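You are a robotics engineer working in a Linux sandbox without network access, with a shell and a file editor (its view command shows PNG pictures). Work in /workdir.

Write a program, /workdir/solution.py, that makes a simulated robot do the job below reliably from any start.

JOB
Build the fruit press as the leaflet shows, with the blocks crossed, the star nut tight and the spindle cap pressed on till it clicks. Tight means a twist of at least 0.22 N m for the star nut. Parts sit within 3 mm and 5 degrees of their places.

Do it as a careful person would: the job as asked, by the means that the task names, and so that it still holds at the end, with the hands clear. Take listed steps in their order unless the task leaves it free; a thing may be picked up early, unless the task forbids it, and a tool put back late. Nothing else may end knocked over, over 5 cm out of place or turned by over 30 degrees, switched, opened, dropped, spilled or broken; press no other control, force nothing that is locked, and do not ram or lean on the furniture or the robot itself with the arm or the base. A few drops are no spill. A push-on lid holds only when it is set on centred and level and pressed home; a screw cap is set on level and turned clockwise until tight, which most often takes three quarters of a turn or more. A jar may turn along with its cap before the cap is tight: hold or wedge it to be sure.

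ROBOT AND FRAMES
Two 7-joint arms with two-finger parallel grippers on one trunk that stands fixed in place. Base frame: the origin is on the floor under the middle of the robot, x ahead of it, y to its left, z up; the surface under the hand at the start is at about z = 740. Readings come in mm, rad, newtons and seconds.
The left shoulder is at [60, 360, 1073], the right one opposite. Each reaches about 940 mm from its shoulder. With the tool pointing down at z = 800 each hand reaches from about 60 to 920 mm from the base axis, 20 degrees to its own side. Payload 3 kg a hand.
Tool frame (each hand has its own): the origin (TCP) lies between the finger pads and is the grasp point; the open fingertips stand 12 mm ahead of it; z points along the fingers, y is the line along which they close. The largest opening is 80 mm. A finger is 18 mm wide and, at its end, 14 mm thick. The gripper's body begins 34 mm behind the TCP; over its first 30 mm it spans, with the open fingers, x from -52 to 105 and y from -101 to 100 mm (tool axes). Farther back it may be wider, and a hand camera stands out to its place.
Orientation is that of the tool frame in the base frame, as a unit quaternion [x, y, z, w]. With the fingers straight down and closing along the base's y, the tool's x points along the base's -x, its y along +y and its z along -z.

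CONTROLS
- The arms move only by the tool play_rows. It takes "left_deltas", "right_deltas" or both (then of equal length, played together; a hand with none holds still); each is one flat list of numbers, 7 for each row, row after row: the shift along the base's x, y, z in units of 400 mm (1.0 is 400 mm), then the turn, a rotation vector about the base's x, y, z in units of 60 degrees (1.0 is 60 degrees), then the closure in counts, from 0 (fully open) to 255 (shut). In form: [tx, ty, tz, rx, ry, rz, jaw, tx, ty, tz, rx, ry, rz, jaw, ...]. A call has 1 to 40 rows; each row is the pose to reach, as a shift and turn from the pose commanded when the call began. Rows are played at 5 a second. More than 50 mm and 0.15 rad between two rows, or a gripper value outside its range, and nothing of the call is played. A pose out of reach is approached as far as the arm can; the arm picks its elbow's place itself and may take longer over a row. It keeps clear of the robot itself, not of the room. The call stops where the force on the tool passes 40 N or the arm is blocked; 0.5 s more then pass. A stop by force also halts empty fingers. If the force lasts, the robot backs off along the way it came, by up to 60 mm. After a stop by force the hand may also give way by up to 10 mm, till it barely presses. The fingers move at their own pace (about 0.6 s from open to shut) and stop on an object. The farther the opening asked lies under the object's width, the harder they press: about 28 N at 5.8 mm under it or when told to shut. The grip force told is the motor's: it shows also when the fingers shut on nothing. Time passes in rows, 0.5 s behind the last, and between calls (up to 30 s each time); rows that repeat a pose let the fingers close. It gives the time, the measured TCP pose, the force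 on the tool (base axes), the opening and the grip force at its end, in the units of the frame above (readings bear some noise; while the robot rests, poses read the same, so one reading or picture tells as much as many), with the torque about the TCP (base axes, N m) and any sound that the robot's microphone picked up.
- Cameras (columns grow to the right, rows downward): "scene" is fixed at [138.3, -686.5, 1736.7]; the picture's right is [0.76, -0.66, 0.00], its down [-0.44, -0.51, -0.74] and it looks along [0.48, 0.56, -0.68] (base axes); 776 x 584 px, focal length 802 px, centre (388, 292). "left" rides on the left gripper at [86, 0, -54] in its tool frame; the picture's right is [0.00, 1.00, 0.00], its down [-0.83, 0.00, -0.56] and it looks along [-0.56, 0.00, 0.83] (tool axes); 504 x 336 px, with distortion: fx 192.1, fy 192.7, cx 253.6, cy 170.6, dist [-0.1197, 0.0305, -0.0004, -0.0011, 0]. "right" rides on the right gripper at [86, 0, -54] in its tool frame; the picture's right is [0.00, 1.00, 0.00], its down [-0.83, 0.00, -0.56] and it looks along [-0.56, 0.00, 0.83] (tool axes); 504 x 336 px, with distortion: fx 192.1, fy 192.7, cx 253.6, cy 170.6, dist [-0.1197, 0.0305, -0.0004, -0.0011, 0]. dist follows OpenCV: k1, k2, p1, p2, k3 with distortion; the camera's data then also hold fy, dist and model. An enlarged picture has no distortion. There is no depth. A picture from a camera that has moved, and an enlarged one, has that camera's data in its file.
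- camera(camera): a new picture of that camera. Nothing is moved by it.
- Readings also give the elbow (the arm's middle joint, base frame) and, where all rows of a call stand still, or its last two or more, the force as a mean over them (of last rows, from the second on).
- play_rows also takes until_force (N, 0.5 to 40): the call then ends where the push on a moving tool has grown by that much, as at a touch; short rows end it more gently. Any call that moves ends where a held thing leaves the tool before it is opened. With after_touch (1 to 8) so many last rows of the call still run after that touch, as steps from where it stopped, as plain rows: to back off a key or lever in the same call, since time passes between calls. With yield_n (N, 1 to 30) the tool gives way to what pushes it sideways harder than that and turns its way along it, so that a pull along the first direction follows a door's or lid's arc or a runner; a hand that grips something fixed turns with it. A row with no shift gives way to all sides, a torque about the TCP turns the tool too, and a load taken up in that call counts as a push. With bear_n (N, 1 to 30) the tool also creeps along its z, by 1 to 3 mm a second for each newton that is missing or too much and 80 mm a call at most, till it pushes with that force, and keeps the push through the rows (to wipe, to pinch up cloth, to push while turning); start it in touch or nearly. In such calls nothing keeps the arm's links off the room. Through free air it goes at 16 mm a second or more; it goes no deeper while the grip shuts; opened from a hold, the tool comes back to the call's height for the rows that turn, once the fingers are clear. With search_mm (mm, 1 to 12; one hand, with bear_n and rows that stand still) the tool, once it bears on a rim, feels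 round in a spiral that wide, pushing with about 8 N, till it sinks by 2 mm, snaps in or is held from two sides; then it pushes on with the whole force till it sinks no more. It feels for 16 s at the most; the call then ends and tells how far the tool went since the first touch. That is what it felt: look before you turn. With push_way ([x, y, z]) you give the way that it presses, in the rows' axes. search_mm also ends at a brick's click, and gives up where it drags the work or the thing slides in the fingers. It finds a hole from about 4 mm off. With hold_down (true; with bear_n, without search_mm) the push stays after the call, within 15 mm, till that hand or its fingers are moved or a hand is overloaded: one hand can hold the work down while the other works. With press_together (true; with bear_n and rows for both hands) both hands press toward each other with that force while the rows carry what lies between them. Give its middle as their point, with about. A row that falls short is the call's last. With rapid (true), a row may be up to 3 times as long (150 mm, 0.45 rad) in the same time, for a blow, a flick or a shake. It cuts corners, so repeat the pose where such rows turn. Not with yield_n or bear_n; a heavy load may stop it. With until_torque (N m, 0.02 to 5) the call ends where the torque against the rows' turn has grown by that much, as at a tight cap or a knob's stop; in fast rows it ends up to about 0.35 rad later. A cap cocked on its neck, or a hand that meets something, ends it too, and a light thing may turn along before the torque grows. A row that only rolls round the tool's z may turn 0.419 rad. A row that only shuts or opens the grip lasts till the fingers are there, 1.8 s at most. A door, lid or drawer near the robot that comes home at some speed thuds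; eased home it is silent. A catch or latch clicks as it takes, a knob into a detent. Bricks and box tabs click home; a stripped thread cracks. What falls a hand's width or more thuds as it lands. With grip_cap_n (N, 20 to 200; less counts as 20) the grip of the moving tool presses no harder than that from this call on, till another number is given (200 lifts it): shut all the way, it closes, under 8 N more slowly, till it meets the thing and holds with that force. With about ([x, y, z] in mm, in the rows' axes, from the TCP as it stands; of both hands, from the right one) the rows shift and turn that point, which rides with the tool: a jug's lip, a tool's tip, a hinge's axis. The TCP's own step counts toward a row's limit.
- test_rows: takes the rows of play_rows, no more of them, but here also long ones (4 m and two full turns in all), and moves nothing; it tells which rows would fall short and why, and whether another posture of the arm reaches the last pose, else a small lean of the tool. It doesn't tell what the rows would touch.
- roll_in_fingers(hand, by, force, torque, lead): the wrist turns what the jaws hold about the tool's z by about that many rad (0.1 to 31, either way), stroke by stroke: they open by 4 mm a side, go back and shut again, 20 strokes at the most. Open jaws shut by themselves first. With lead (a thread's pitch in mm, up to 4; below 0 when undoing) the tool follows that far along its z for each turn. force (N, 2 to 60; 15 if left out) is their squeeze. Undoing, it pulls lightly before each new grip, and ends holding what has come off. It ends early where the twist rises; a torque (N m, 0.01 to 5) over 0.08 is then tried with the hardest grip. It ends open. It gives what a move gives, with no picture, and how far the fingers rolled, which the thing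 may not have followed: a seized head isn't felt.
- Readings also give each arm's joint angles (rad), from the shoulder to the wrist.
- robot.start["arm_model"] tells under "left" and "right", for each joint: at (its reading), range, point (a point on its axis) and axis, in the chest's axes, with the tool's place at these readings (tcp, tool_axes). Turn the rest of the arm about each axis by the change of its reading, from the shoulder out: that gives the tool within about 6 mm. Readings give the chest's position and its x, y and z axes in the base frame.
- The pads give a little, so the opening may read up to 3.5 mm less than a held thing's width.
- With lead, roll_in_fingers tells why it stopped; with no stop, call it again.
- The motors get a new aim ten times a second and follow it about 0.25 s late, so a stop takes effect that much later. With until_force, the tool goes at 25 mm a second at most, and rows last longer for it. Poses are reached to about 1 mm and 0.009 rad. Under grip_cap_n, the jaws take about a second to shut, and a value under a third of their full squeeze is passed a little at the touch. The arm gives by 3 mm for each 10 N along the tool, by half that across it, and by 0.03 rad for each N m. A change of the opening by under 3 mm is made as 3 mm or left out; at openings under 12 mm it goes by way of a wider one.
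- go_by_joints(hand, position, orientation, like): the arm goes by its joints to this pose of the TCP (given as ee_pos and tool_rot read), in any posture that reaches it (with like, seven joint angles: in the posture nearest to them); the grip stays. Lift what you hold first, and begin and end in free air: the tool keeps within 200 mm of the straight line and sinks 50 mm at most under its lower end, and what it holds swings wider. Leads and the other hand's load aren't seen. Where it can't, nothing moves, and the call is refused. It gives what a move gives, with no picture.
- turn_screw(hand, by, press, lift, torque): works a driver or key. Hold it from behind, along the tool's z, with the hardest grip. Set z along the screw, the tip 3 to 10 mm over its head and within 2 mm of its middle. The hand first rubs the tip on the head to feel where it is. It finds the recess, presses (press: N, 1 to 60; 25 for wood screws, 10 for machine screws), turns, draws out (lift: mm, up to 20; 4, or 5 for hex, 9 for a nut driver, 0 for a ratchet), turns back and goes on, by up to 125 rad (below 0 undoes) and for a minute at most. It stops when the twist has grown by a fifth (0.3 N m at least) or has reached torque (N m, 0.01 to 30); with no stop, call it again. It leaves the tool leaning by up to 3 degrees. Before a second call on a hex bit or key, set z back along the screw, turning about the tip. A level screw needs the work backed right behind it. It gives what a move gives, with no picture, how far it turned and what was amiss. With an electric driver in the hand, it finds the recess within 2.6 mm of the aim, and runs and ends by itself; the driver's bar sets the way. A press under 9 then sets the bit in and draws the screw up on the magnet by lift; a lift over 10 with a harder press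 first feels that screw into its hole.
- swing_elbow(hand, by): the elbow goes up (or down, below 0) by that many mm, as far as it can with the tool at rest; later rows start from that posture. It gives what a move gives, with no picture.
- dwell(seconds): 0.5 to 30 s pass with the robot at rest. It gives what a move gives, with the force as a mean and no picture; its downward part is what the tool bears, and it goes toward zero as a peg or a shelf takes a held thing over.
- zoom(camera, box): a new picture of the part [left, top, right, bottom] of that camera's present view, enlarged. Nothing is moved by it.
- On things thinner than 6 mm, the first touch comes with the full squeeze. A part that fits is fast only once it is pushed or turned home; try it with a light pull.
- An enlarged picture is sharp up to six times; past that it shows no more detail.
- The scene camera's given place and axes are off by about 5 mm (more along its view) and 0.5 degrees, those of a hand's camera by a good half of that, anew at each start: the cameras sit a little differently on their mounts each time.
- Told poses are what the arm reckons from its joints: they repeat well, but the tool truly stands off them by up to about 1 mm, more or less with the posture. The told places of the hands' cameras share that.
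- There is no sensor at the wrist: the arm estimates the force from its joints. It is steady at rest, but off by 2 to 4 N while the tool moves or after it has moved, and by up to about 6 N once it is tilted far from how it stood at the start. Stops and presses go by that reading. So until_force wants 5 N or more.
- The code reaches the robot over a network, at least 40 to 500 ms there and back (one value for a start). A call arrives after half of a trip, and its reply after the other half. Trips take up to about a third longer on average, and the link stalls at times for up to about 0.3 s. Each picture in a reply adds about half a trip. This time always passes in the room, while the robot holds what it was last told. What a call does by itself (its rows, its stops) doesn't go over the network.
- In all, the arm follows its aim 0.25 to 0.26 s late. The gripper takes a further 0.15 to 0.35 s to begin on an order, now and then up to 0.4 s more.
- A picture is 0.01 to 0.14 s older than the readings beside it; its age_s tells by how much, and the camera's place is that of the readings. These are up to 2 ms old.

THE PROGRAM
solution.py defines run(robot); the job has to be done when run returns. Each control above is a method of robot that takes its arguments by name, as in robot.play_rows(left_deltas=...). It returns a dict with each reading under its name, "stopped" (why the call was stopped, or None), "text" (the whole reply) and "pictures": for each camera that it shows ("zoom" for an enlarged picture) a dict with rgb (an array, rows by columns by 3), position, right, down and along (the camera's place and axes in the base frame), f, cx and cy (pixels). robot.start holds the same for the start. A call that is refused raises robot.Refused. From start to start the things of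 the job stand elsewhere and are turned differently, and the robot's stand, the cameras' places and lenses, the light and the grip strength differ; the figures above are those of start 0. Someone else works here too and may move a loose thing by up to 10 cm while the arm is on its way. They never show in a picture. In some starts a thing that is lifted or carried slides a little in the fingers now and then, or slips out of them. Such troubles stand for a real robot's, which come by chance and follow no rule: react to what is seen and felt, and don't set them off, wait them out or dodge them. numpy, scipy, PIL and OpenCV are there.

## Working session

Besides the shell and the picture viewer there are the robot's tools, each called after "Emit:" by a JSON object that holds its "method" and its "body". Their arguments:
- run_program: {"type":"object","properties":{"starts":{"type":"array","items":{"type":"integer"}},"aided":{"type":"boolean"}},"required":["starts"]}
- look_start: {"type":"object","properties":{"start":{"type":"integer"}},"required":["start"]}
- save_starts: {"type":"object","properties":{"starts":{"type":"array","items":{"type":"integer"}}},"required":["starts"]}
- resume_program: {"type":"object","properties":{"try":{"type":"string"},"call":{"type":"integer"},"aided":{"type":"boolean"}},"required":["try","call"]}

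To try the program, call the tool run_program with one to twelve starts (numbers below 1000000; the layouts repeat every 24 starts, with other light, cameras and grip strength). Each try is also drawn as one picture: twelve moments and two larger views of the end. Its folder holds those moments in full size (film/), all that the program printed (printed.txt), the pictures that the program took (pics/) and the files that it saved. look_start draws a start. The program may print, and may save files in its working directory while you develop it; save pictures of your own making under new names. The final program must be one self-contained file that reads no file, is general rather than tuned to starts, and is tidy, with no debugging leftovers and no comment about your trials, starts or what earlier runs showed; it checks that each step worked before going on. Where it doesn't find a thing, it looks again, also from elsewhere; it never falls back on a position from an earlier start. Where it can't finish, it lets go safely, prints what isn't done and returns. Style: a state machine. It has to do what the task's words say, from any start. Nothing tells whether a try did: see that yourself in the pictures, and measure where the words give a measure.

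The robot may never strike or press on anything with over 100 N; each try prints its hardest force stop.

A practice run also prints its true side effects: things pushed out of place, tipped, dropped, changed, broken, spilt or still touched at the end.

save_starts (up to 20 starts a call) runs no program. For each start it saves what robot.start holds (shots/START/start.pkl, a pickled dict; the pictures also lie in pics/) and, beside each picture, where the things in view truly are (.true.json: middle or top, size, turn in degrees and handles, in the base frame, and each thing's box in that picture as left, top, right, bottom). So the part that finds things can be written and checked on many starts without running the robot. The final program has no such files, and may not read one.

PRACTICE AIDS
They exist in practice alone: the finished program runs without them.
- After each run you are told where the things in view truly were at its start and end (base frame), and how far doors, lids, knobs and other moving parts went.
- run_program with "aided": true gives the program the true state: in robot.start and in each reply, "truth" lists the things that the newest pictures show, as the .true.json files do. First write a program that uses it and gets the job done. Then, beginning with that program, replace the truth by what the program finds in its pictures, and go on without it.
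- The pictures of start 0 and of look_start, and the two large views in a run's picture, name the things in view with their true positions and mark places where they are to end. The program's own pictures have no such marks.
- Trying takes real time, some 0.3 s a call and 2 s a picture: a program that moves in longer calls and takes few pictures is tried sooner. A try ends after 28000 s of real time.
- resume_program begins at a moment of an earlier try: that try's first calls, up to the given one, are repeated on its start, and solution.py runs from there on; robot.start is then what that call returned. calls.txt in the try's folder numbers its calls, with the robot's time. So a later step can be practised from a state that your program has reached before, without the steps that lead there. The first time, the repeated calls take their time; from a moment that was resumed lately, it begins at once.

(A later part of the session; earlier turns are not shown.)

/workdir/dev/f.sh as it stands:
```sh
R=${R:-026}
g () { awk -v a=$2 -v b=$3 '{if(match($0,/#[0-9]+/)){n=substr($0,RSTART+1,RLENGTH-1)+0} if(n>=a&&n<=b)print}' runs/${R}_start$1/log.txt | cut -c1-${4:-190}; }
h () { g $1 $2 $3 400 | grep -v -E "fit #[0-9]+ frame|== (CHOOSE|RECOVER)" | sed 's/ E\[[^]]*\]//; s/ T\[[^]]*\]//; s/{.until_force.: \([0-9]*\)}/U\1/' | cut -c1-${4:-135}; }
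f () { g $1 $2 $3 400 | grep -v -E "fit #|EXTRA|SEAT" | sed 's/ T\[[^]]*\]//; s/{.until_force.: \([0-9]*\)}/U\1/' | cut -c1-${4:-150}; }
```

```bash
cd /workdir; R=034; . dev/f.sh; grep -E "RESULT|no touch" runs/034*/log.txt | cut -c1-260; f 55 45 175 170 | grep -v -E "== (CHOOSE|EXAMINE)|swing_elbow" | sed 's/ E\[[^]]*\]//' | head -120
```

```text
runs/034_start55/log.txt:!! no touch star nut 3
runs/034_start55/log.txt:!! RESULT washer wanted (625.2 221.6 750.0|0.0 0.0 -0.0) got (625.7 220.4 751.1|-0.9 -0.1 3.1) miss [ 0.4 -1.1  1.1] turn 3
runs/034_start55/log.txt:!! RESULT stave wanted (660.0 528.9 744.0|-90.0 0.0 -0.0) got (744.7 438.9 750.8|-0.0 0.0 179.9) miss [  84.7 -130.    46.8] turn 180
runs/034_start55/log.txt:!! RESULT stave wanted (804.7 458.9 750.8|-0.0 0.0 179.9) got (822.7 438.5 751.6|4.5 -1.0 -178.3) miss [ 16.  -20.    0.8] turn 3
runs/034_start55/log.txt:!! RESULT stave wanted (762.7 418.5 751.6|4.5 -1.0 -178.3) got (744.6 439.7 751.5|0.5 1.0 -179.7) miss [-16.3  20.3  -0. ] turn 3
runs/034_start55/log.txt:!! RESULT stave wanted (804.6 459.7 751.5|0.5 1.0 -179.7) got (821.0 438.7 750.3|1.4 -7.1 -177.7) miss [ 15.9 -17.3  -1.3] turn 6
runs/034_start55/log.txt:!! RESULT stave wanted (761.0 418.7 750.3|1.4 -7.1 -177.7) got (744.5 439.0 751.6|0.0 -0.1 -179.7) miss [-15.8  17.2   1.4] turn 5
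runs/034_start59/log.txt:!! no touch star nut 3
runs/034_start59/log.txt:!! no touch washer 2
runs/034_start59/log.txt:!! RESULT stave wanted (660.0 533.0 754.0|-69.3 -69.3 -69.3) got (712.5 442.1 749.9|0.3 -0.2 -176.9) miss [  52.3 -130.8   35.9] turn 118
runs/034_start59/log.txt:!! RESULT stave wanted (772.5 462.1 749.9|0.3 -0.2 -176.9) got (788.4 443.4 750.4|-0.9 -8.0 -178.0) miss [ 16.4 -15.2   0.4] turn 5
runs/034_start59/log.txt:!! RESULT stave wanted (728.4 423.4 750.4|-0.9 -8.0 -178.0) got (712.5 441.8 749.3|0.0 0.0 -177.7) miss [-16.3  14.8  -0.9] turn 5
runs/034_start59/log.txt:!! RESULT stave wanted (772.5 461.8 749.3|0.0 0.0 -177.7) got (717.9 442.3 750.4|1.2 -0.5 -178.4) miss [-55.2 -19.2   1.1] turn 1
runs/034_start59/log.txt:!! RESULT stave wanted (657.9 422.3 750.4|1.2 -0.5 -178.4) got (718.1 443.0 749.2|0.2 -1.0 1.8) miss [60.1 20.3 -1.2] turn 180
  #46 t124 l rows 9  -> [736.6, 54.2, 994.5] F[0.4, 0.4, 0.6] w80.0 g0 Q[ 0.5  0.7 -0.1  1.2  0.1  1.2  0.9]  
== SURVEY #47 t124 cpu64
  #48 t130 l rows 9  -> [698.1, 156.8, 1008.9] F[1.0, -0.2, 1.3] w80.0 g0 Q[ 0.3  0.5  0.   1.4 -0.   1.3 -0.1]  
  #49 t132 l rows 8  -> [663.2, 245.7, 1022.0] F[0.1, 0.7, 1.7] w80.0 g0 Q[ 0.2  0.3  0.1  1.8 -0.3  1.2 -1. ]  
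  #50 t135 l rows 8  -> [628.7, 335.0, 1035.1] F[-0.3, -0.7, 1.8] w80.0 g0 Q[ 0.1  0.   0.   2.2 -0.6  0.7 -1.7]  
  #51 t137 l rows 8  -> [595.1, 423.1, 1046.7] F[-1.8, 1.0, 1.0] w80.0 g0 Q[ 0.3 -0.2 -0.4  2.6  0.1  0.2 -3.3]  
  #53 t139 l rows 8  -> [594.5, 154.3, 1047.2] F[-2.1, 2.0, 1.1] w80.0 g0 Q[ 0.1 -0.1  0.2  2.4 -0.6  0.3 -2.2]  
  #55 t140 l rows 2  -> [595.0, 154.8, 1060.6] F[-0.9, 0.7, 1.2] w80.0 g0 Q[ 0.1 -0.1  0.2  2.4 -0.6  0.3 -2.3]  
  #56 go_by_joints {'hand': 'left', 'position': array([ 430.3 ,  420.19, 1060.06]), 'orientation': array([ 0.71,  0.71, -0.  ,  0.  ]), 'like': array([-0.16,  0.4 ,  0.  
  #57 t144 r rows 8  -> [517.9, -251.6, 1053.7] F[0.8, -1.0, -1.6] w80.0 g0 Q[ 0.1 -0.3  0.2  2.5 -0.3  0.8 -1.9]  
  #58 t146 r rows 7  -> [592.9, -108.0, 1047.2] F[2.0, 0.6, -2.3] w80.0 g0 Q[ 0.1 -0.   0.3  2.3 -0.7  0.4 -2.1]  
  #60 t149 r rows 8  -> [593.8, -357.4, 1048.0] F[2.1, 0.4, -1.8] w80.0 g0 Q[ 0.2 -0.2 -0.2  2.6 -0.2  0.2 -3. ]  
  #62 t166 r rows 2  -> [593.9, -357.8, 1059.4] F[1.0, 1.9, -2.8] w80.0 g0 Q[ 0.2 -0.2 -0.2  2.6 -0.2  0.2 -3. ]  
  #63 go_by_joints {'hand': 'right', 'position': array([ 428.96, -420.91, 1060.13]), 'orientation': array([-0.71,  0.71,  0.  ,  0.  ]), 'like': array([-0.16,  0.4 ,  0. 
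  #64 t171 l rows 8  -> [589.3, 422.0, 1052.6] F[-0.7, 0.5, 2.2] w80.0 g0 Q[-0.1 -0.1 -0.   2.3 -0.3  0.7 -2.3]  
  #65 t172 l rows 7  -> [724.3, 423.7, 1047.8] F[-1.7, 1.6, 1.8] w80.0 g0 Q[-0.2  0.2  0.1  2.1  0.2  0.2 -3.4]  
  #67 t175 l rows 8  -> [724.3, 153.7, 1046.6] F[-2.5, 1.9, 1.6] w80.0 g0 Q[ 0.3  0.3 -0.   2.  -0.5  0.4 -2.5]  
   found [('frame', [741, 60, 741]), ('rack', [782, 339, 750]), ('drain plate', [802, -152, 742]), ('half plate', [729, -275, 742]), ('half plate', [810, -274, 742]), ('b
!! no touch star nut 3
== PICK #68 t175 cpu83 washer left grip 8 (585.2 221.6 750.0|0.0 0.0 -0.0) -> (625.2 221.6 750.0|0.0 0.0 -0.0) cost 0.0
  #69 t178 l rows 6  -> [655.0, 188.0, 963.6] F[-0.7, 1.4, 1.9] w0.0 g19 Q[ 0.5  0.3 -0.2  2.1 -0.6  0.6 -1.7]  
  #70 t180 l rows 6  -> [585.9, 222.3, 878.5] F[0.0, 1.3, 1.9] w0.0 g19 Q[ 0.6  0.3 -0.2  2.2 -0.5  0.6 -1.2]  
  #71 t181 l rows 2  -> [585.3, 221.8, 840.7] F[0.6, 0.8, 3.3] w0.0 g19 Q[ 0.5  0.4 -0.2  2.2 -0.5  0.6 -1.2]  
  #73 t185 l rows 13 U10 -> [587.9, 220.9, 781.7] F[-0.8, 0.8, 2.0] w0.0 g20 Q[ 0.5  0.5 -0.2  2.2 -0.5  0.5 -1.2]  
  #75 t186 l rows 2  -> [586.9, 220.5, 781.6] F[-0.8, 1.4, 0.9] w0.0 g19 Q[ 0.6  0.5 -0.2  2.2 -0.5  0.4 -1.1]  
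  #76 t187 l rows 2 U8 -> [586.7, 221.7, 782.5] F[-0.1, 0.2, 0.6] w0.0 g19 Q[ 0.6  0.5 -0.2  2.2 -0.5  0.4 -1.1]  
  #78 t188 l rows 2  -> [587.0, 220.5, 782.4] F[-0.7, 0.7, 1.7] w0.0 g19 Q[ 0.5  0.5 -0.2  2.2 -0.5  0.5 -1.1]  
  #79 t189 l rows 3  -> [587.0, 220.5, 782.5] F[-0.7, 0.7, 1.8] w0.0 g19 Q[ 0.5  0.5 -0.2  2.2 -0.5  0.5 -1.1]  
== DRAG #79 t189 cpu84
  #80 t192 l rows 11 U7 -> [587.3, 220.3, 774.6] F[-0.4, 0.7, 2.2] w0.0 g19 Q[ 0.5  0.6 -0.2  2.2 -0.5  0.5 -1.1] row 9 (left hand): the force on the to
  #81 t195 l rows 13  -> [626.9, 220.9, 780.7] F[-1.0, 0.4, 2.1] w0.0 g19 Q[ 0.5  0.6 -0.2  2.1 -0.5  0.5 -1.2]  
  #82 t197 l rows 6  -> [627.2, 220.4, 840.5] F[-0.4, 0.3, 1.3] w0.0 g19 Q[ 0.5  0.5 -0.2  2.1 -0.5  0.6 -1.3]  
  #83 t199 l rows 7  -> [657.1, 214.0, 909.6] F[-1.1, 0.1, 1.6] w0.0 g19 Q[ 0.2  0.3  0.   2.1 -0.4  0.5 -2.1]  
  #84 t201 l rows 7  -> [688.4, 206.1, 979.4] F[-0.8, 1.3, 0.7] w0.0 g19 Q[-0.   0.3  0.3  1.9 -0.1  0.8 -3. ]  
  #86 t203 l rows 7  -> [668.7, 246.2, 979.2] F[-0.1, 0.8, 1.1] w0.0 g20 Q[ 0.1  0.3  0.1  2.  -0.2  0.8 -2.3]  
  #87 t204 l rows 6  -> [652.2, 280.0, 978.4] F[0.0, 0.6, 0.1] w0.0 g20 Q[ 0.1  0.2  0.1  2.  -0.2  0.9 -1.7]  
  #89 t207 l rows 8  -> [608.6, 257.9, 978.7] F[1.2, 0.2, 1.7] w0.0 g19 Q[ 0.2  0.2  0.   2.1 -0.1  1.  -0.8]  
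  #90 t209 l rows 8  -> [564.1, 236.6, 978.3] F[0.5, 0.1, 0.7] w0.0 g19 Q[ 0.2  0.1 -0.   2.2 -0.   1.   0. ]  
   examined (625.7 220.4 751.1|-0.9 -0.1 3.1)
!! RESULT washer wanted (625.2 221.6 750.0|0.0 0.0 -0.0) got (625.7 220.4 751.1|-0.9 -0.1 3.1) miss [ 0.4 -1.1  1.1] turn 3
== PICK #91 t209 cpu91 stave left grip 3 (744.6 438.9 750.0|0.0 -0.0 -180.0) -> (660.0 528.9 744.0|-90.0 0.0 -0.0) cost 2.3
  #92 t219 l rows 8  -> [661.9, 352.9, 924.6] F[-1.4, 0.2, 0.0] w40.1 g0 Q[-0.   0.3  0.   2.1  0.6  0.6 -1.4]  
  #93 t221 l rows 7  -> [744.4, 451.5, 877.7] F[-0.8, 0.3, -2.5] w40.1 g0 Q[-0.4  0.8  0.1  1.4  0.7  1.3 -2.2]  
  #95 t222 l rows 4 U10 -> [744.3, 459.1, 867.6] F[0.1, 0.1, -1.2] w40.1 g0 Q[-0.4  0.8  0.1  1.4  0.7  1.2 -2.2]  
  #97 t224 l rows 2  -> [745.6, 457.9, 867.1] F[-1.0, -0.4, -2.0] w40.1 g0 Q[-0.4  0.9  0.1  1.3  0.6  1.3 -2.2]  
  #98 t227 l rows 14 U8 -> [746.2, 458.4, 818.4] F[0.3, -0.4, -1.3] w40.1 g0 Q[-0.4  1.   0.2  1.3  0.6  1.3 -2.2]  
  #100 t228 l rows 2  -> [744.1, 456.3, 818.1] F[-0.2, 1.6, -2.2] w40.1 g0 Q[-0.4  0.9  0.2  1.4  0.7  1.2 -2.2]  
  #101 t230 l rows 3  -> [744.1, 456.3, 818.1] F[-0.1, 1.6, -2.1] w26.8 g25 Q[-0.4  0.9  0.2  1.4  0.7  1.2 -2.2]  
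  #102 t231 l rows 5  -> [744.0, 455.8, 844.3] F[0.0, 1.1, -2.6] w26.8 g25 Q[-0.4  0.9  0.2  1.4  0.7  1.2 -2.2]  
== SET_DOWN #102 t231 cpu92
  #103 t232 l rows 2  -> [744.1, 456.4, 865.6] F[-0.2, 0.4, -1.7] w26.8 g25 Q[-0.4  0.8  0.2  1.4  0.7  1.2 -2.2]  
  #104 t234 l rows 8  -> [722.1, 493.0, 865.6] F[-0.8, 0.5, 0.8] w26.8 g25 Q[-0.2  0.6 -0.1  1.9  0.7  0.6 -1.5]  
  #105 t237 l rows 8  -> [700.2, 529.3, 865.3] F[0.5, -0.3, 0.3] w26.8 g25 Q[ 0.2  0.7 -0.5  1.7  0.4  0.9 -0.4]  
  #106 t239 l rows 8  -> [678.6, 565.3, 864.9] F[0.4, -0.5, -1.2] w26.8 g25 Q[-0.   0.9 -0.5  1.4  0.6  1.4  0.2]  
  #107 t240 l rows 7  -> [673.9, 573.1, 867.4] F[0.3, 0.6, -2.2] w26.8 g26 Q[-0.1  0.9 -0.5  1.3  0.7  1.6  0.4] row 5 (left hand): the arm was blocked 
!! set_down: the left arm stopped on its way: stopped in row 5 (left hand): the arm was blocked (hand on something outside); the commanded pose is now the measured one
== RECOVER #107 t240 cpu92
  #108 t242 l rows 7  -> [673.4, 573.1, 924.0] F[0.6, 0.2, -1.5] w26.8 g25 Q[-0.1  0.8 -0.5  1.3  0.7  1.7  0.5] row 4 (left hand): the force on the too
== GAUGE #108 t242 cpu92
  #109 t244 l rows 8  -> [670.7, 506.2, 931.2] F[1.3, -0.6, -0.8] w26.8 g25 Q[ 0.   0.9 -0.4  1.1  0.3  1.8 -0.1]  
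  #110 t246 l rows 8  -> [667.7, 439.8, 939.1] F[0.1, -0.1, 0.1] w26.8 g25 Q[ 0.3  0.7 -0.4  1.5 -0.1  1.5 -0.7]  
  #111 t248 l rows 8  -> [665.7, 373.0, 946.3] F[0.1, 1.4, 2.7] w26.8 g25 Q[ 0.4  0.4 -0.3  1.9 -0.5  1.1 -1. ]  
  #112 t250 l rows 8  -> [662.1, 306.7, 953.2] F[-1.5, 1.9, 2.3] w26.8 g25 Q[ 0.4  0.2 -0.3  2.2 -0.9  0.5 -1.4]  
  #113 t252 l rows 7  -> [660.6, 248.9, 960.2] F[-2.2, 1.0, 1.1] w26.8 g25 Q[ 0.2  0.2 -0.1  2.3 -0.9  0.  -2.2]  
  #114 t254 r rows 7  -> [557.2, -231.6, 1078.4] F[-0.1, -0.3, -1.9] w80.0 g0 Q[ 0.1 -0.1  0.1  2.2  0.4  1.  -1.6]  
  #115 t256 r rows 7  -> [684.3, -43.1, 1097.7] F[0.9, 0.4, 0.1] w80.0 g0 Q[ 0.2  0.4  0.2  1.6  0.6  1.  -1.5]  
!! GAUGED (0.0 0.0 -0.0|0.0 -0.0 -0.0) step None
== SET_DOWN #117 t256 cpu93
  #118 go_by_joints {'hand': 'right', 'position': array([ 429.06, -421.25, 1060.14]), 'orientation': array([-0.71,  0.71,  0.  ,  0.  ]), 'like': array([-0.16,  0.4 ,  0.
  #119 t262 l rows 9  -> [659.8, 324.3, 943.5] F[-1.2, 0.6, 2.6] w26.8 g25 Q[ 0.5  0.3 -0.3  2.1 -0.9  0.7 -1.3]  
  #120 t264 l rows 9  -> [661.1, 399.2, 926.7] F[0.7, 0.1, 1.7] w26.8 g25 Q[ 0.4  0.6 -0.4  1.7 -0.4  1.3 -0.9]  
  #121 t267 l rows 8  -> [660.4, 465.3, 912.6] F[0.8, -1.7, -0.8] w26.8 g25 Q[ 0.2  0.9 -0.4  1.2  0.1  1.8 -0.4]  
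  #122 t269 l rows 8  -> [660.0, 531.2, 898.1] F[1.6, -0.8, -2.1] w26.8 g25 Q[-0.1  1.  -0.4  1.   0.5  1.9  0.2]  
  #123 t270 l rows 8  -> [661.6, 553.7, 891.1] F[0.9, 0.2, -3.0] w26.8 g25 Q[-0.2  1.  -0.5  1.2  0.7  1.8  0.4] row 5 (left hand): the arm was blocked;
!! set_down: the left arm stopped on its way: stopped in row 5 (left hand): the arm was blocked; the commanded pose is now the measured one
== RECOVER #123 t270 cpu93
  #124 t271 l rows 6  -> [660.8, 552.0, 894.9] F[1.4, -1.6, -2.9] w26.8 g25 Q[-0.2  0.9 -0.5  1.2  0.7  1.8  0.4] row 2 (left hand): the arm was blocked
== GAUGE #124 t271 cpu93
  #125 t273 l rows 8  -> [661.2, 487.7, 908.4] F[1.0, 0.2, -1.7] w26.8 g24 Q[ 0.   1.  -0.4  1.   0.3  1.9 -0.2]  
  #126 t276 l rows 8  -> [661.1, 423.3, 923.5] F[0.8, 0.3, -0.3] w26.8 g25 Q[ 0.4  0.7 -0.4  1.5 -0.2  1.5 -0.7]  
  #127 t278 l rows 8  -> [659.3, 359.1, 935.8] F[-0.2, 1.3, 2.8] w26.8 g26 Q[ 0.5  0.4 -0.4  2.  -0.6  1.  -1. ]  
  #128 t280 l rows 7  -> [660.2, 304.9, 948.0] F[-1.7, 1.4, 2.3] w26.8 g26 Q[ 0.5  0.2 -0.3  2.2 -1.   0.5 -1.4]  
  #129 t282 l rows 7  -> [660.8, 249.1, 960.1] F[-1.7, 2.0, 1.0] w26.8 g24 Q[ 0.2  0.2 -0.1  2.3 -0.8  0.  -2.2]  
  #130 t284 r rows 7  -> [556.8, -231.6, 1078.9] F[0.3, 0.0, -1.2] w80.0 g0 Q[ 0.1 -0.1  0.1  2.2  0.4  1.  -1.6]  
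  #131 t286 r rows 7  -> [685.1, -43.2, 1096.5] F[1.3, -0.3, -2.0] w80.0 g0 Q[ 0.2  0.4  0.2  1.6  0.6  1.  -1.5]  
!! GAUGED (-2.5 0.3 1.3|-0.1 -2.6 0.1) step None
== SET_DOWN #133 t286 cpu95
  #134 go_by_joints {'hand': 'right', 'position': array([ 429.26, -420.63, 1059.74]), 'orientation': array([-0.71,  0.71,  0.  ,  0.  ]), 'like': array([-0.16,  0.4 ,  0.
  #135 t293 l rows 9  -> [660.8, 323.8, 944.7] F[-0.8, 0.6, 2.9] w26.8 g25 Q[ 0.5  0.3 -0.4  2.1 -0.9  0.7 -1.3]  
  #136 t295 l rows 9  -> [660.4, 399.2, 929.4] F[-0.4, -0.6, 0.6] w26.8 g25 Q[ 0.4  0.6 -0.4  1.7 -0.4  1.3 -0.9]  
  #137 t297 l rows 8  -> [660.9, 465.0, 915.9] F[0.8, 0.3, -1.0] w26.8 g26 Q[ 0.2  0.9 -0.5  1.2  0.1  1.8 -0.5]  
  #138 t299 l rows 8  -> [660.4, 531.5, 902.5] F[0.0, -2.2, -2.0] w26.8 g25 Q[-0.1  1.  -0.4  0.9  0.5  2.   0.2]  
  #139 t301 l rows 8  -> [663.8, 548.9, 899.0] F[1.5, 0.4, -2.3] w26.8 g25 Q[-0.2  1.  -0.5  1.1  0.8  1.9  0.4] row 5 (left hand): the arm was blocked;
!! set_down: the left arm stopped on its way: stopped in row 5 (left hand): the arm was blocked; the commanded pose is now the measured one
== RECOVER #139 t301 cpu95
  #140 t302 l rows 6  -> [664.1, 547.7, 911.5] F[1.0, -0.2, -2.6] w26.8 g25 Q[-0.2  1.  -0.5  1.1  0.7  1.9  0.4] row 3 (left hand): the force on the to
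== SET_DOWN #140 t302 cpu95
  #141 t304 l rows 9  -> [690.8, 518.5, 900.5] F[1.2, 0.7, -0.4] w26.8 g25 Q[ 0.2  0.8 -0.5  1.5  0.3  1.3 -0.2]  
  #142 t307 l rows 9  -> [717.9, 488.9, 889.2] F[0.0, 0.9, 0.8] w26.8 g25 Q[ 0.   0.6 -0.3  1.8  0.5  0.7 -1.2]  
  #143 t309 l rows 9  -> [743.9, 459.3, 876.9] F[-0.7, 0.6, -2.0] w26.8 g25 Q[-0.4  0.8  0.1  1.4  0.7  1.2 -2.2]  
  #145 t312 l rows 11 U8 -> [744.1, 459.0, 831.3] F[-0.5, 0.1, -1.6] w26.8 g25 Q[-0.4  0.9  0.1  1.4  0.7  1.2 -2.2]  
  #146 t314 l rows 16 U6 -> [744.4, 459.3, 818.7] F[0.1, -0.1, -0.1] w26.8 g25 Q[-0.4  0.9  0.1  1.4  0.7  1.2 -2.2] row 10 (left hand): the force on th
  #147 t316 l rows 3  -> [744.4, 459.4, 818.6] F[-0.7, 0.7, -2.4] w39.7 g0 Q[-0.4  0.9  0.1  1.4  0.7  1.2 -2.2]  
  #148 t318 l rows 5  -> [743.7, 458.5, 863.3] F[0.0, 0.3, -1.8] w39.7 g0 Q[-0.4  0.8  0.1  1.4  0.7  1.2 -2.2]  
!! RESULT stave wanted (660.0 528.9 744.0|-90.0 0.0 -0.0) got (744.7 438.9 750.8|-0.0 0.0 179.9) miss [  84.7 -130.    46.8] turn 180
== PICK #149 t318 cpu96 stave left grip 6 (744.7 438.9 750.8|-0.0 0.0 179.9) -> (804.7 458.9 750.8|-0.0 0.0 179.9) cost 0.0
  #150 t320 l rows 5  -> [745.1, 439.1, 912.5] F[-0.7, 1.3, -1.1] w0.0 g19 Q[-0.2  0.6 -0.   1.7  0.7  0.9 -1.8]  
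  #152 t324 l rows 14 U10 -> [743.6, 441.0, 850.3] F[-1.2, -0.3, -0.5] w0.0 g20 Q[-0.2  0.7  0.   1.7  0.7  0.8 -1.9]  
  #154 t325 l rows 2  -> [745.8, 437.9, 850.7] F[-0.8, 1.2, -0.6] w0.0 g20 Q[-0.2  0.7  0.   1.7  0.7  0.8 -1.8]  
  #155 t326 l rows 2  -> [744.6, 437.7, 851.0] F[-0.5, 1.1, -1.2] w0.0 g20 Q[-0.2  0.7  0.   1.7  0.7  0.8 -1.8]  
  #156 t327 l rows 2 U8 -> [744.5, 437.7, 850.9] F[-0.5, 1.1, -1.2] w0.0 g19 Q[-0.2  0.7  0.   1.7  0.7  0.8 -1.8]  
  #158 t328 l rows 2  -> [744.8, 438.9, 852.3] F[-0.4, 1.2, -1.2] w0.0 g20 Q[-0.2  0.7  0.   1.7  0.7  0.8 -1.8]  
  #159 t329 l rows 3  -> [744.9, 438.9, 852.3] F[-0.4, 1.2, -1.3] w0.0 g19 Q[-0.2  0.7  0.   1.7  0.7  0.8 -1.8]  
== DRAG #159 t329 cpu97
  #160 t332 l rows 11 U7 -> [745.8, 439.4, 845.6] F[-1.2, 0.3, -0.7] w0.0 g20 Q[-0.2  0.7  0.   1.7  0.7  0.8 -1.8] row 9 (left hand): the force on the 
  #161 t337 l rows 21  -> [804.9, 458.8, 851.4] F[-0.2, -0.3, -0.6] w0.0 g20 Q[-0.2  0.9 -0.   1.4  0.6  0.9 -1.7]  
  #162 t338 l rows 6  -> [804.8, 458.5, 911.5] F[-0.6, 0.6, -0.6] w0.0 g19 Q[-0.2  0.8 -0.   1.4  0.6  1.  -1.7]  
  #163 t341 l rows 9  -> [827.9, 461.0, 961.8] F[0.6, 0.2, -1.1] w0.0 g19 Q[-0.2  1.1 -0.   0.6  0.2  1.5 -2.3]  
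  #164 t343 l rows 9  -> [866.7, 466.7, 1013.3] F[-0.4, 0.7, 1.6] w0.0 g20 Q[-0.2  0.9  0.   0.8 -0.   1.3 -3.1]  
  #166 t345 l rows 7  -> [833.9, 496.9, 1012.9] F[0.3, -0.3, 1.7] w0.0 g19 Q[-0.1  0.8 -0.2  1.1  0.   1.2 -2.4]  
```

```bash
cd /workdir; R=034; . dev/f.sh; f 59 66 112 200 | grep -v -E "== (CHOOSE|EXAMINE)" | sed 's/ F\[[^]]*\]//' | head -70
```

```text
  #66 t191 l rows 8  -> [706.8, 440.3, 878.6] w20.2 g0 E[ 292  348 1302] Q[ 0.1  0.5 -0.2  1.9  2.4  0.1 -2.4]  
  #68 t194 l rows 4 U10 -> [703.6, 441.6, 867.1] w20.2 g0 E[ 296  344 1299] Q[ 0.1  0.6 -0.2  1.9  2.5  0.1 -2.4]  
  #70 t198 l rows 14 U8 -> [703.1, 441.0, 818.4] w20.2 g0 E[ 317  336 1273] Q[ 0.2  0.7 -0.2  1.9  2.6  0.2 -2.5]  
  #72 t199 l rows 2  -> [704.2, 440.5, 817.5] w20.2 g0 E[ 318  331 1271] Q[ 0.2  0.7 -0.3  1.9  2.6  0.2 -2.5]  
  #73 t200 l rows 2  -> [703.3, 441.2, 818.8] w20.2 g0 E[ 317  334 1272] Q[ 0.2  0.7 -0.3  1.9  2.6  0.2 -2.5]  
  #74 t201 l rows 2  -> [704.0, 441.3, 817.5] w20.2 g0 E[ 319  330 1270] Q[ 0.2  0.7 -0.3  1.9  2.6  0.2 -2.5]  
  #75 t203 l rows 3  -> [704.0, 441.5, 817.4] w7.6 g24 E[ 318  330 1271] Q[ 0.2  0.7 -0.3  1.9  2.6  0.2 -2.5]  
  #76 t205 l rows 5  -> [703.7, 441.6, 843.4] w7.6 g24 E[ 307  338 1285] Q[ 0.2  0.6 -0.2  1.9  2.6  0.1 -2.5]  
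== SET_DOWN #76 t205 cpu83
  #77 t208 l rows 10  -> [703.4, 441.7, 1060.0] w7.6 g24 E[ 230  442 1340] Q[-0.8  0.4  1.   1.8  2.2 -0.4 -2.4]  
  #79 t209 l rows 2  -> [703.4, 441.5, 1059.9] w7.6 g24 E[ 230  442 1340] Q[-0.8  0.4  0.9  1.8  2.2 -0.4 -2.4]  
  #80 swing_elbow {'hand': 'left', 'by': np.float64(14.29)} [-0.815, 0.433, 0.949, 1.758, 2.217, -0.445, -2.419] [229.8, 442.0, 1340.1]  ['t: 210.3']
  #81 t212 l rows 7  -> [697.5, 458.5, 1036.6] w7.6 g24 E[ 266  395 1324] Q[-0.2  0.4  0.2  1.5  2.9 -0.6 -2.8]  
!! set_down: the left arm stopped on its way: it fell short
== RECOVER #81 t212 cpu83
== GAUGE #81 t212 cpu83
  #82 t213 l rows 2  -> [695.9, 459.0, 1046.1] w7.6 g25 E[ 261  395 1328] Q[-0.2  0.4  0.2  1.5  2.9 -0.6 -2.8]  
  #84 t214 l rows 2  -> [696.0, 459.0, 1046.4] w7.6 g24 E[ 261  394 1328] Q[-0.2  0.4  0.2  1.5  2.9 -0.6 -2.8]  
  #85 t216 l rows 8  -> [693.8, 454.9, 1043.0] w7.6 g24 E[ 260  404 1327] Q[-0.3  0.4  0.3  1.5  2.9 -0.6 -2.9]  
!! gauge: the left arm stopped on its way: it fell short
== RECOVER #85 t216 cpu83
== GAUGE #85 t216 cpu83
  #86 t216 l rows 2  -> [693.2, 455.0, 1049.9] w7.6 g24 E[ 257  403 1330] Q[-0.3  0.4  0.3  1.5  2.9 -0.6 -2.9]  
  #88 t218 l rows 2  -> [693.3, 455.0, 1050.0] w7.6 g24 E[ 256  403 1330] Q[-0.3  0.4  0.3  1.5  2.9 -0.6 -2.9]  
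  #89 t219 l rows 8  -> [692.2, 452.6, 1048.5] w7.6 g24 E[ 255  410 1330] Q[-0.4  0.4  0.3  1.6  2.9 -0.6 -3. ]  
!! gauge: the left arm stopped on its way: it fell short
== RECOVER #89 t219 cpu83
== SET_DOWN #89 t219 cpu83
  #90 t220 l rows 2  -> [690.3, 452.0, 1057.5] w7.6 g24 E[ 250  409 1334] Q[-0.4  0.4  0.4  1.6  2.9 -0.6 -2.9]  
  #92 t222 l rows 2  -> [690.4, 452.0, 1057.4] w7.6 g24 E[ 250  409 1334] Q[-0.4  0.4  0.4  1.6  2.9 -0.6 -2.9]  
  #93 t224 l rows 6  -> [705.5, 441.5, 879.2] w7.6 g24 E[ 293  362 1302] Q[ 0.   0.5 -0.1  1.9  2.6  0.  -2.5]  
  #95 t226 l rows 2  -> [704.3, 441.5, 878.8] w7.6 g24 E[ 292  361 1303] Q[ 0.   0.5 -0.1  1.9  2.6  0.  -2.5]  
  #96 t228 l rows 11 U8 -> [703.8, 441.4, 831.2] w7.6 g24 E[ 313  337 1279] Q[ 0.2  0.6 -0.2  1.9  2.6  0.1 -2.5]  
  #97 t231 l rows 15 U6 -> [703.7, 441.1, 817.9] w7.6 g24 E[ 318  333 1271] Q[ 0.2  0.7 -0.3  1.9  2.6  0.2 -2.5] row 10 (left hand): the force on the tool changed by as muc 
  #98 t233 l rows 3  -> [703.7, 441.1, 817.8] w19.4 g0 E[ 318  333 1271] Q[ 0.2  0.7 -0.3  1.9  2.6  0.2 -2.5]  
  #99 t235 l rows 5  -> [703.2, 441.0, 862.9] w19.4 g0 E[ 298  340 1295] Q[ 0.2  0.6 -0.2  1.9  2.5  0.1 -2.4]  
  #101 t239 l rows 9  -> [704.0, 440.7, 1059.2] w19.4 g0 E[ 231  447 1337] Q[-0.8  0.5  1.   1.8  2.2 -0.5 -2.4]  
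  #102 go_by_joints {'hand': 'left', 'position': array([ 704. ,  440.7, 1059.2]), 'orientation': array([-0.03,  0.92,  0.01,  0.38]), 'like': array([-0.14,  0.4 ,  0.  ,  1.9 ,  0.  ,  0.7 , -0.09])} 
  #103 t245 l rows 8  -> [724.6, 443.6, 1044.6] w19.4 g0 E[ 220  399 1355] Q[-0.3  0.3  0.1  1.9  0.6  0.8 -1.4]  
  #104 t248 l rows 7  -> [740.8, 445.7, 1035.1] w19.4 g0 E[ 273  418 1313] Q[-0.3  0.5  0.2  1.5  0.2  1.2 -1.8]  
  #105 t250 l rows 7  -> [758.2, 447.6, 1023.3] w19.4 g0 E[ 296  413 1293] Q[-0.3  0.6  0.2  1.4 -0.1  1.3 -2.4]  
  #106 t252 l rows 7  -> [775.2, 450.2, 1011.6] w19.4 g0 E[ 280  419 1307] Q[-0.4  0.5  0.3  1.5 -0.2  1.  -3. ]  
  #108 t255 l rows 7  -> [743.2, 480.3, 1011.2] w19.4 g0 E[ 265  407 1323] Q[-0.3  0.4  0.1  1.6 -0.2  1.  -2.3]  
  #109 t257 l rows 6  -> [715.7, 506.2, 1011.2] w19.4 g0 E[ 258  401 1329] Q[-0.2  0.4  0.   1.7 -0.2  1.  -1.7]  
  #111 t259 l rows 8  -> [681.7, 470.4, 1012.1] w19.4 g0 E[ 245  383 1341] Q[-0.1  0.4 -0.1  1.7 -0.1  1.1 -0.8]  
  #112 t262 l rows 8  -> [649.5, 434.5, 1010.5] w19.4 g0 E[ 223  373 1355] Q[-0.   0.3 -0.1  1.8  0.   1.2 -0. ]  
   examined (712.5 442.1 749.9|0.3 -0.2 -176.9)
```

```bash
cd /workdir; sed -n 76,81p runs/034_start59/calls.txt | cut -c1-600; grep -h -i refus runs/03*/calls.txt | cut -c1-400 | sort | uniq -c | sort -rn | head; R=034; . dev/f.sh; f 59 58 66 200 | sed 's/ F\[[^]]*\]//'
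```

```text
76 204.9 s play_rows
77 207.9 s play_rows
78 209.3 s play_rows
79 210.3 s swing_elbow
80 212.0 s play_rows
81 213.0 s play_rows
  #58 t159 r rows 8  -> [518.3, -249.5, 1053.5] w79.9 g0 E[  46 -343 1399] Q[ 0.1 -0.3  0.2  2.5 -0.3  0.8 -1.9]  
  #59 t161 r rows 7  -> [594.3, -104.8, 1047.0] w79.9 g0 E[ 133 -325 1389] Q[ 0.1 -0.   0.3  2.3 -0.7  0.4 -2.1]  
  #61 t164 r rows 8  -> [594.8, -355.4, 1047.6] w79.9 g0 E[  87 -370 1398] Q[ 0.2 -0.2 -0.2  2.6 -0.2  0.1 -3. ]  
   found [('frame', [751, 46, 740]), ('rack', [755, 343, 750]), ('drain plate', [818, -148, 742]), ('half plate', [745, -280, 742]), ('half plate', [826, -278, 742]), ('block', [652, -155, 742]), ('bl
== CHOOSE #62 t164 cpu81
!! no touch star nut 3
== CHOOSE #62 t164 cpu82
!! no touch washer 2
== CHOOSE #62 t164 cpu83
== PICK #62 t164 cpu83 stave left grip 5 (713.4 441.6 750.0|0.0 -0.0 -177.9) -> (660.0 533.0 754.0|-69.3 -69.3 -69.3) cost 3.0
  #63 t183 r rows 2  -> [594.7, -354.9, 1060.8] w79.9 g0 E[  78 -372 1399] Q[ 0.2 -0.2 -0.2  2.6 -0.2  0.2 -3. ]  
  #64 go_by_joints {'hand': 'right', 'position': array([ 430.18, -418.79, 1060.05]), 'orientation': array([-0.71,  0.71,  0.  ,  0.  ]), 'like': array([-0.16,  0.4 ,  0.  ,  1.9 ,  0.  ,  0.7 , -1.73]
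  #65 t189 l rows 8  -> [567.9, 429.9, 968.6] w20.2 g0 E[ 134  374 1391] Q[-0.1 -0.  -0.1  2.4  0.6  0.6 -1.4]  
  #66 t191 l rows 8  -> [706.8, 440.3, 878.6] w20.2 g0 E[ 292  348 1302] Q[ 0.1  0.5 -0.2  1.9  2.4  0.1 -2.4]  
```

```bash
cd /workdir; for d in runs/033* runs/034*; do echo $d $(tail -1 $d/printed.txt | grep -o 'calls [0-9]*') $(tail -1 $d/calls.txt | cut -d' ' -f1) twisted-swings: $(grep go_by_joints $d/log.txt | grep -v -E "array\(\[ ?4[23][0-9]" | wc -l); done; grep -h -B1 go_by_joints runs/033*/log.txt | grep -B1 -E "go_by" | grep -v "^--" | awk '/go_by/{ if ($0 !~ /position.: array\(\[ ?4[23][0-9]/) print prev; } {prev=$0}' | sed 's/ F\[[^]]*\]//; s/ T\[[^]]*\]//' | cut -c1-150
```

```text
runs/033_start48 calls 860 860 twisted-swings: 0
runs/033_start49 calls 322 322 twisted-swings: 0
runs/033_start50 calls 740 740 twisted-swings: 1
runs/033_start51 calls 938 938 twisted-swings: 1
runs/033_start52 calls 808 808 twisted-swings: 1
runs/033_start53 calls 777 777 twisted-swings: 0
runs/033_start54 calls 749 749 twisted-swings: 1
runs/033_start55 calls 886 886 twisted-swings: 0
runs/033_start56 calls 791 791 twisted-swings: 1
runs/033_start57 calls 1129 1129 twisted-swings: 1
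runs/033_start58 calls 813 813 twisted-swings: 1
runs/033_start59 calls 908 908 twisted-swings: 2
runs/034_start55 calls 240 240 twisted-swings: 0
runs/034_start59 calls 263 259 twisted-swings: 1
  #296 t536 l rows 10  -> [719.3, 243.9, 1059.3] w7.3 g39 E[ 198  357 1369] Q[-0.2  0.2  0.3  2.1 -0.7  0.3 -2.3]  
  #927 t1930 l rows 7  -> [627.9, -34.1, 1051.4] w34.2 g0 E[ 205  291 1357] Q[ 0.3  0.3  0.4  2.  -1.8  0.4 -1.2]  
  #393 t899 l rows 9  -> [630.1, 125.5, 1055.0] w16.2 g0 E[ 149  324 1385] Q[ 0.5  0.  -0.1  2.3 -0.8  0.3 -2.1]  
  #428 t916 l rows 9  -> [624.9, 111.2, 1056.6] w15.5 g0 E[ 152  333 1385] Q[-0.2  0.1  0.6  2.3 -0.4  0.1 -2.8]  
  #346 t623 l rows 9  -> [617.6, 6.2, 1059.8] w16.5 g0 E[ 185  316 1371] Q[ 0.   0.2  0.5  2.1 -0.7  0.2 -2.5]  
  #440 t796 l rows 10  -> [741.0, 290.4, 1059.6] w7.5 g25 E[ 212  383 1361] Q[-0.4  0.2  0.5  2.1 -0.6  0.2 -2.5]  
  #205 t474 l rows 10  -> [711.6, 192.9, 1059.9] w7.6 g32 E[ 201  347 1367] Q[-0.1  0.2  0.3  2.1 -0.7  0.3 -2.3]  
  #312 t722 l rows 10  -> [715.8, 241.4, 1059.9] w7.6 g24 E[ 196  358 1370] Q[-0.2  0.2  0.4  2.1 -0.7  0.3 -2.4]  
  #523 t1103 l rows 9  -> [635.9, 80.2, 1059.8] w15.5 g0 E[ 170  325 1379] Q[ 0.   0.1  0.4  2.2 -0.8  0.3 -2.1]  
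```

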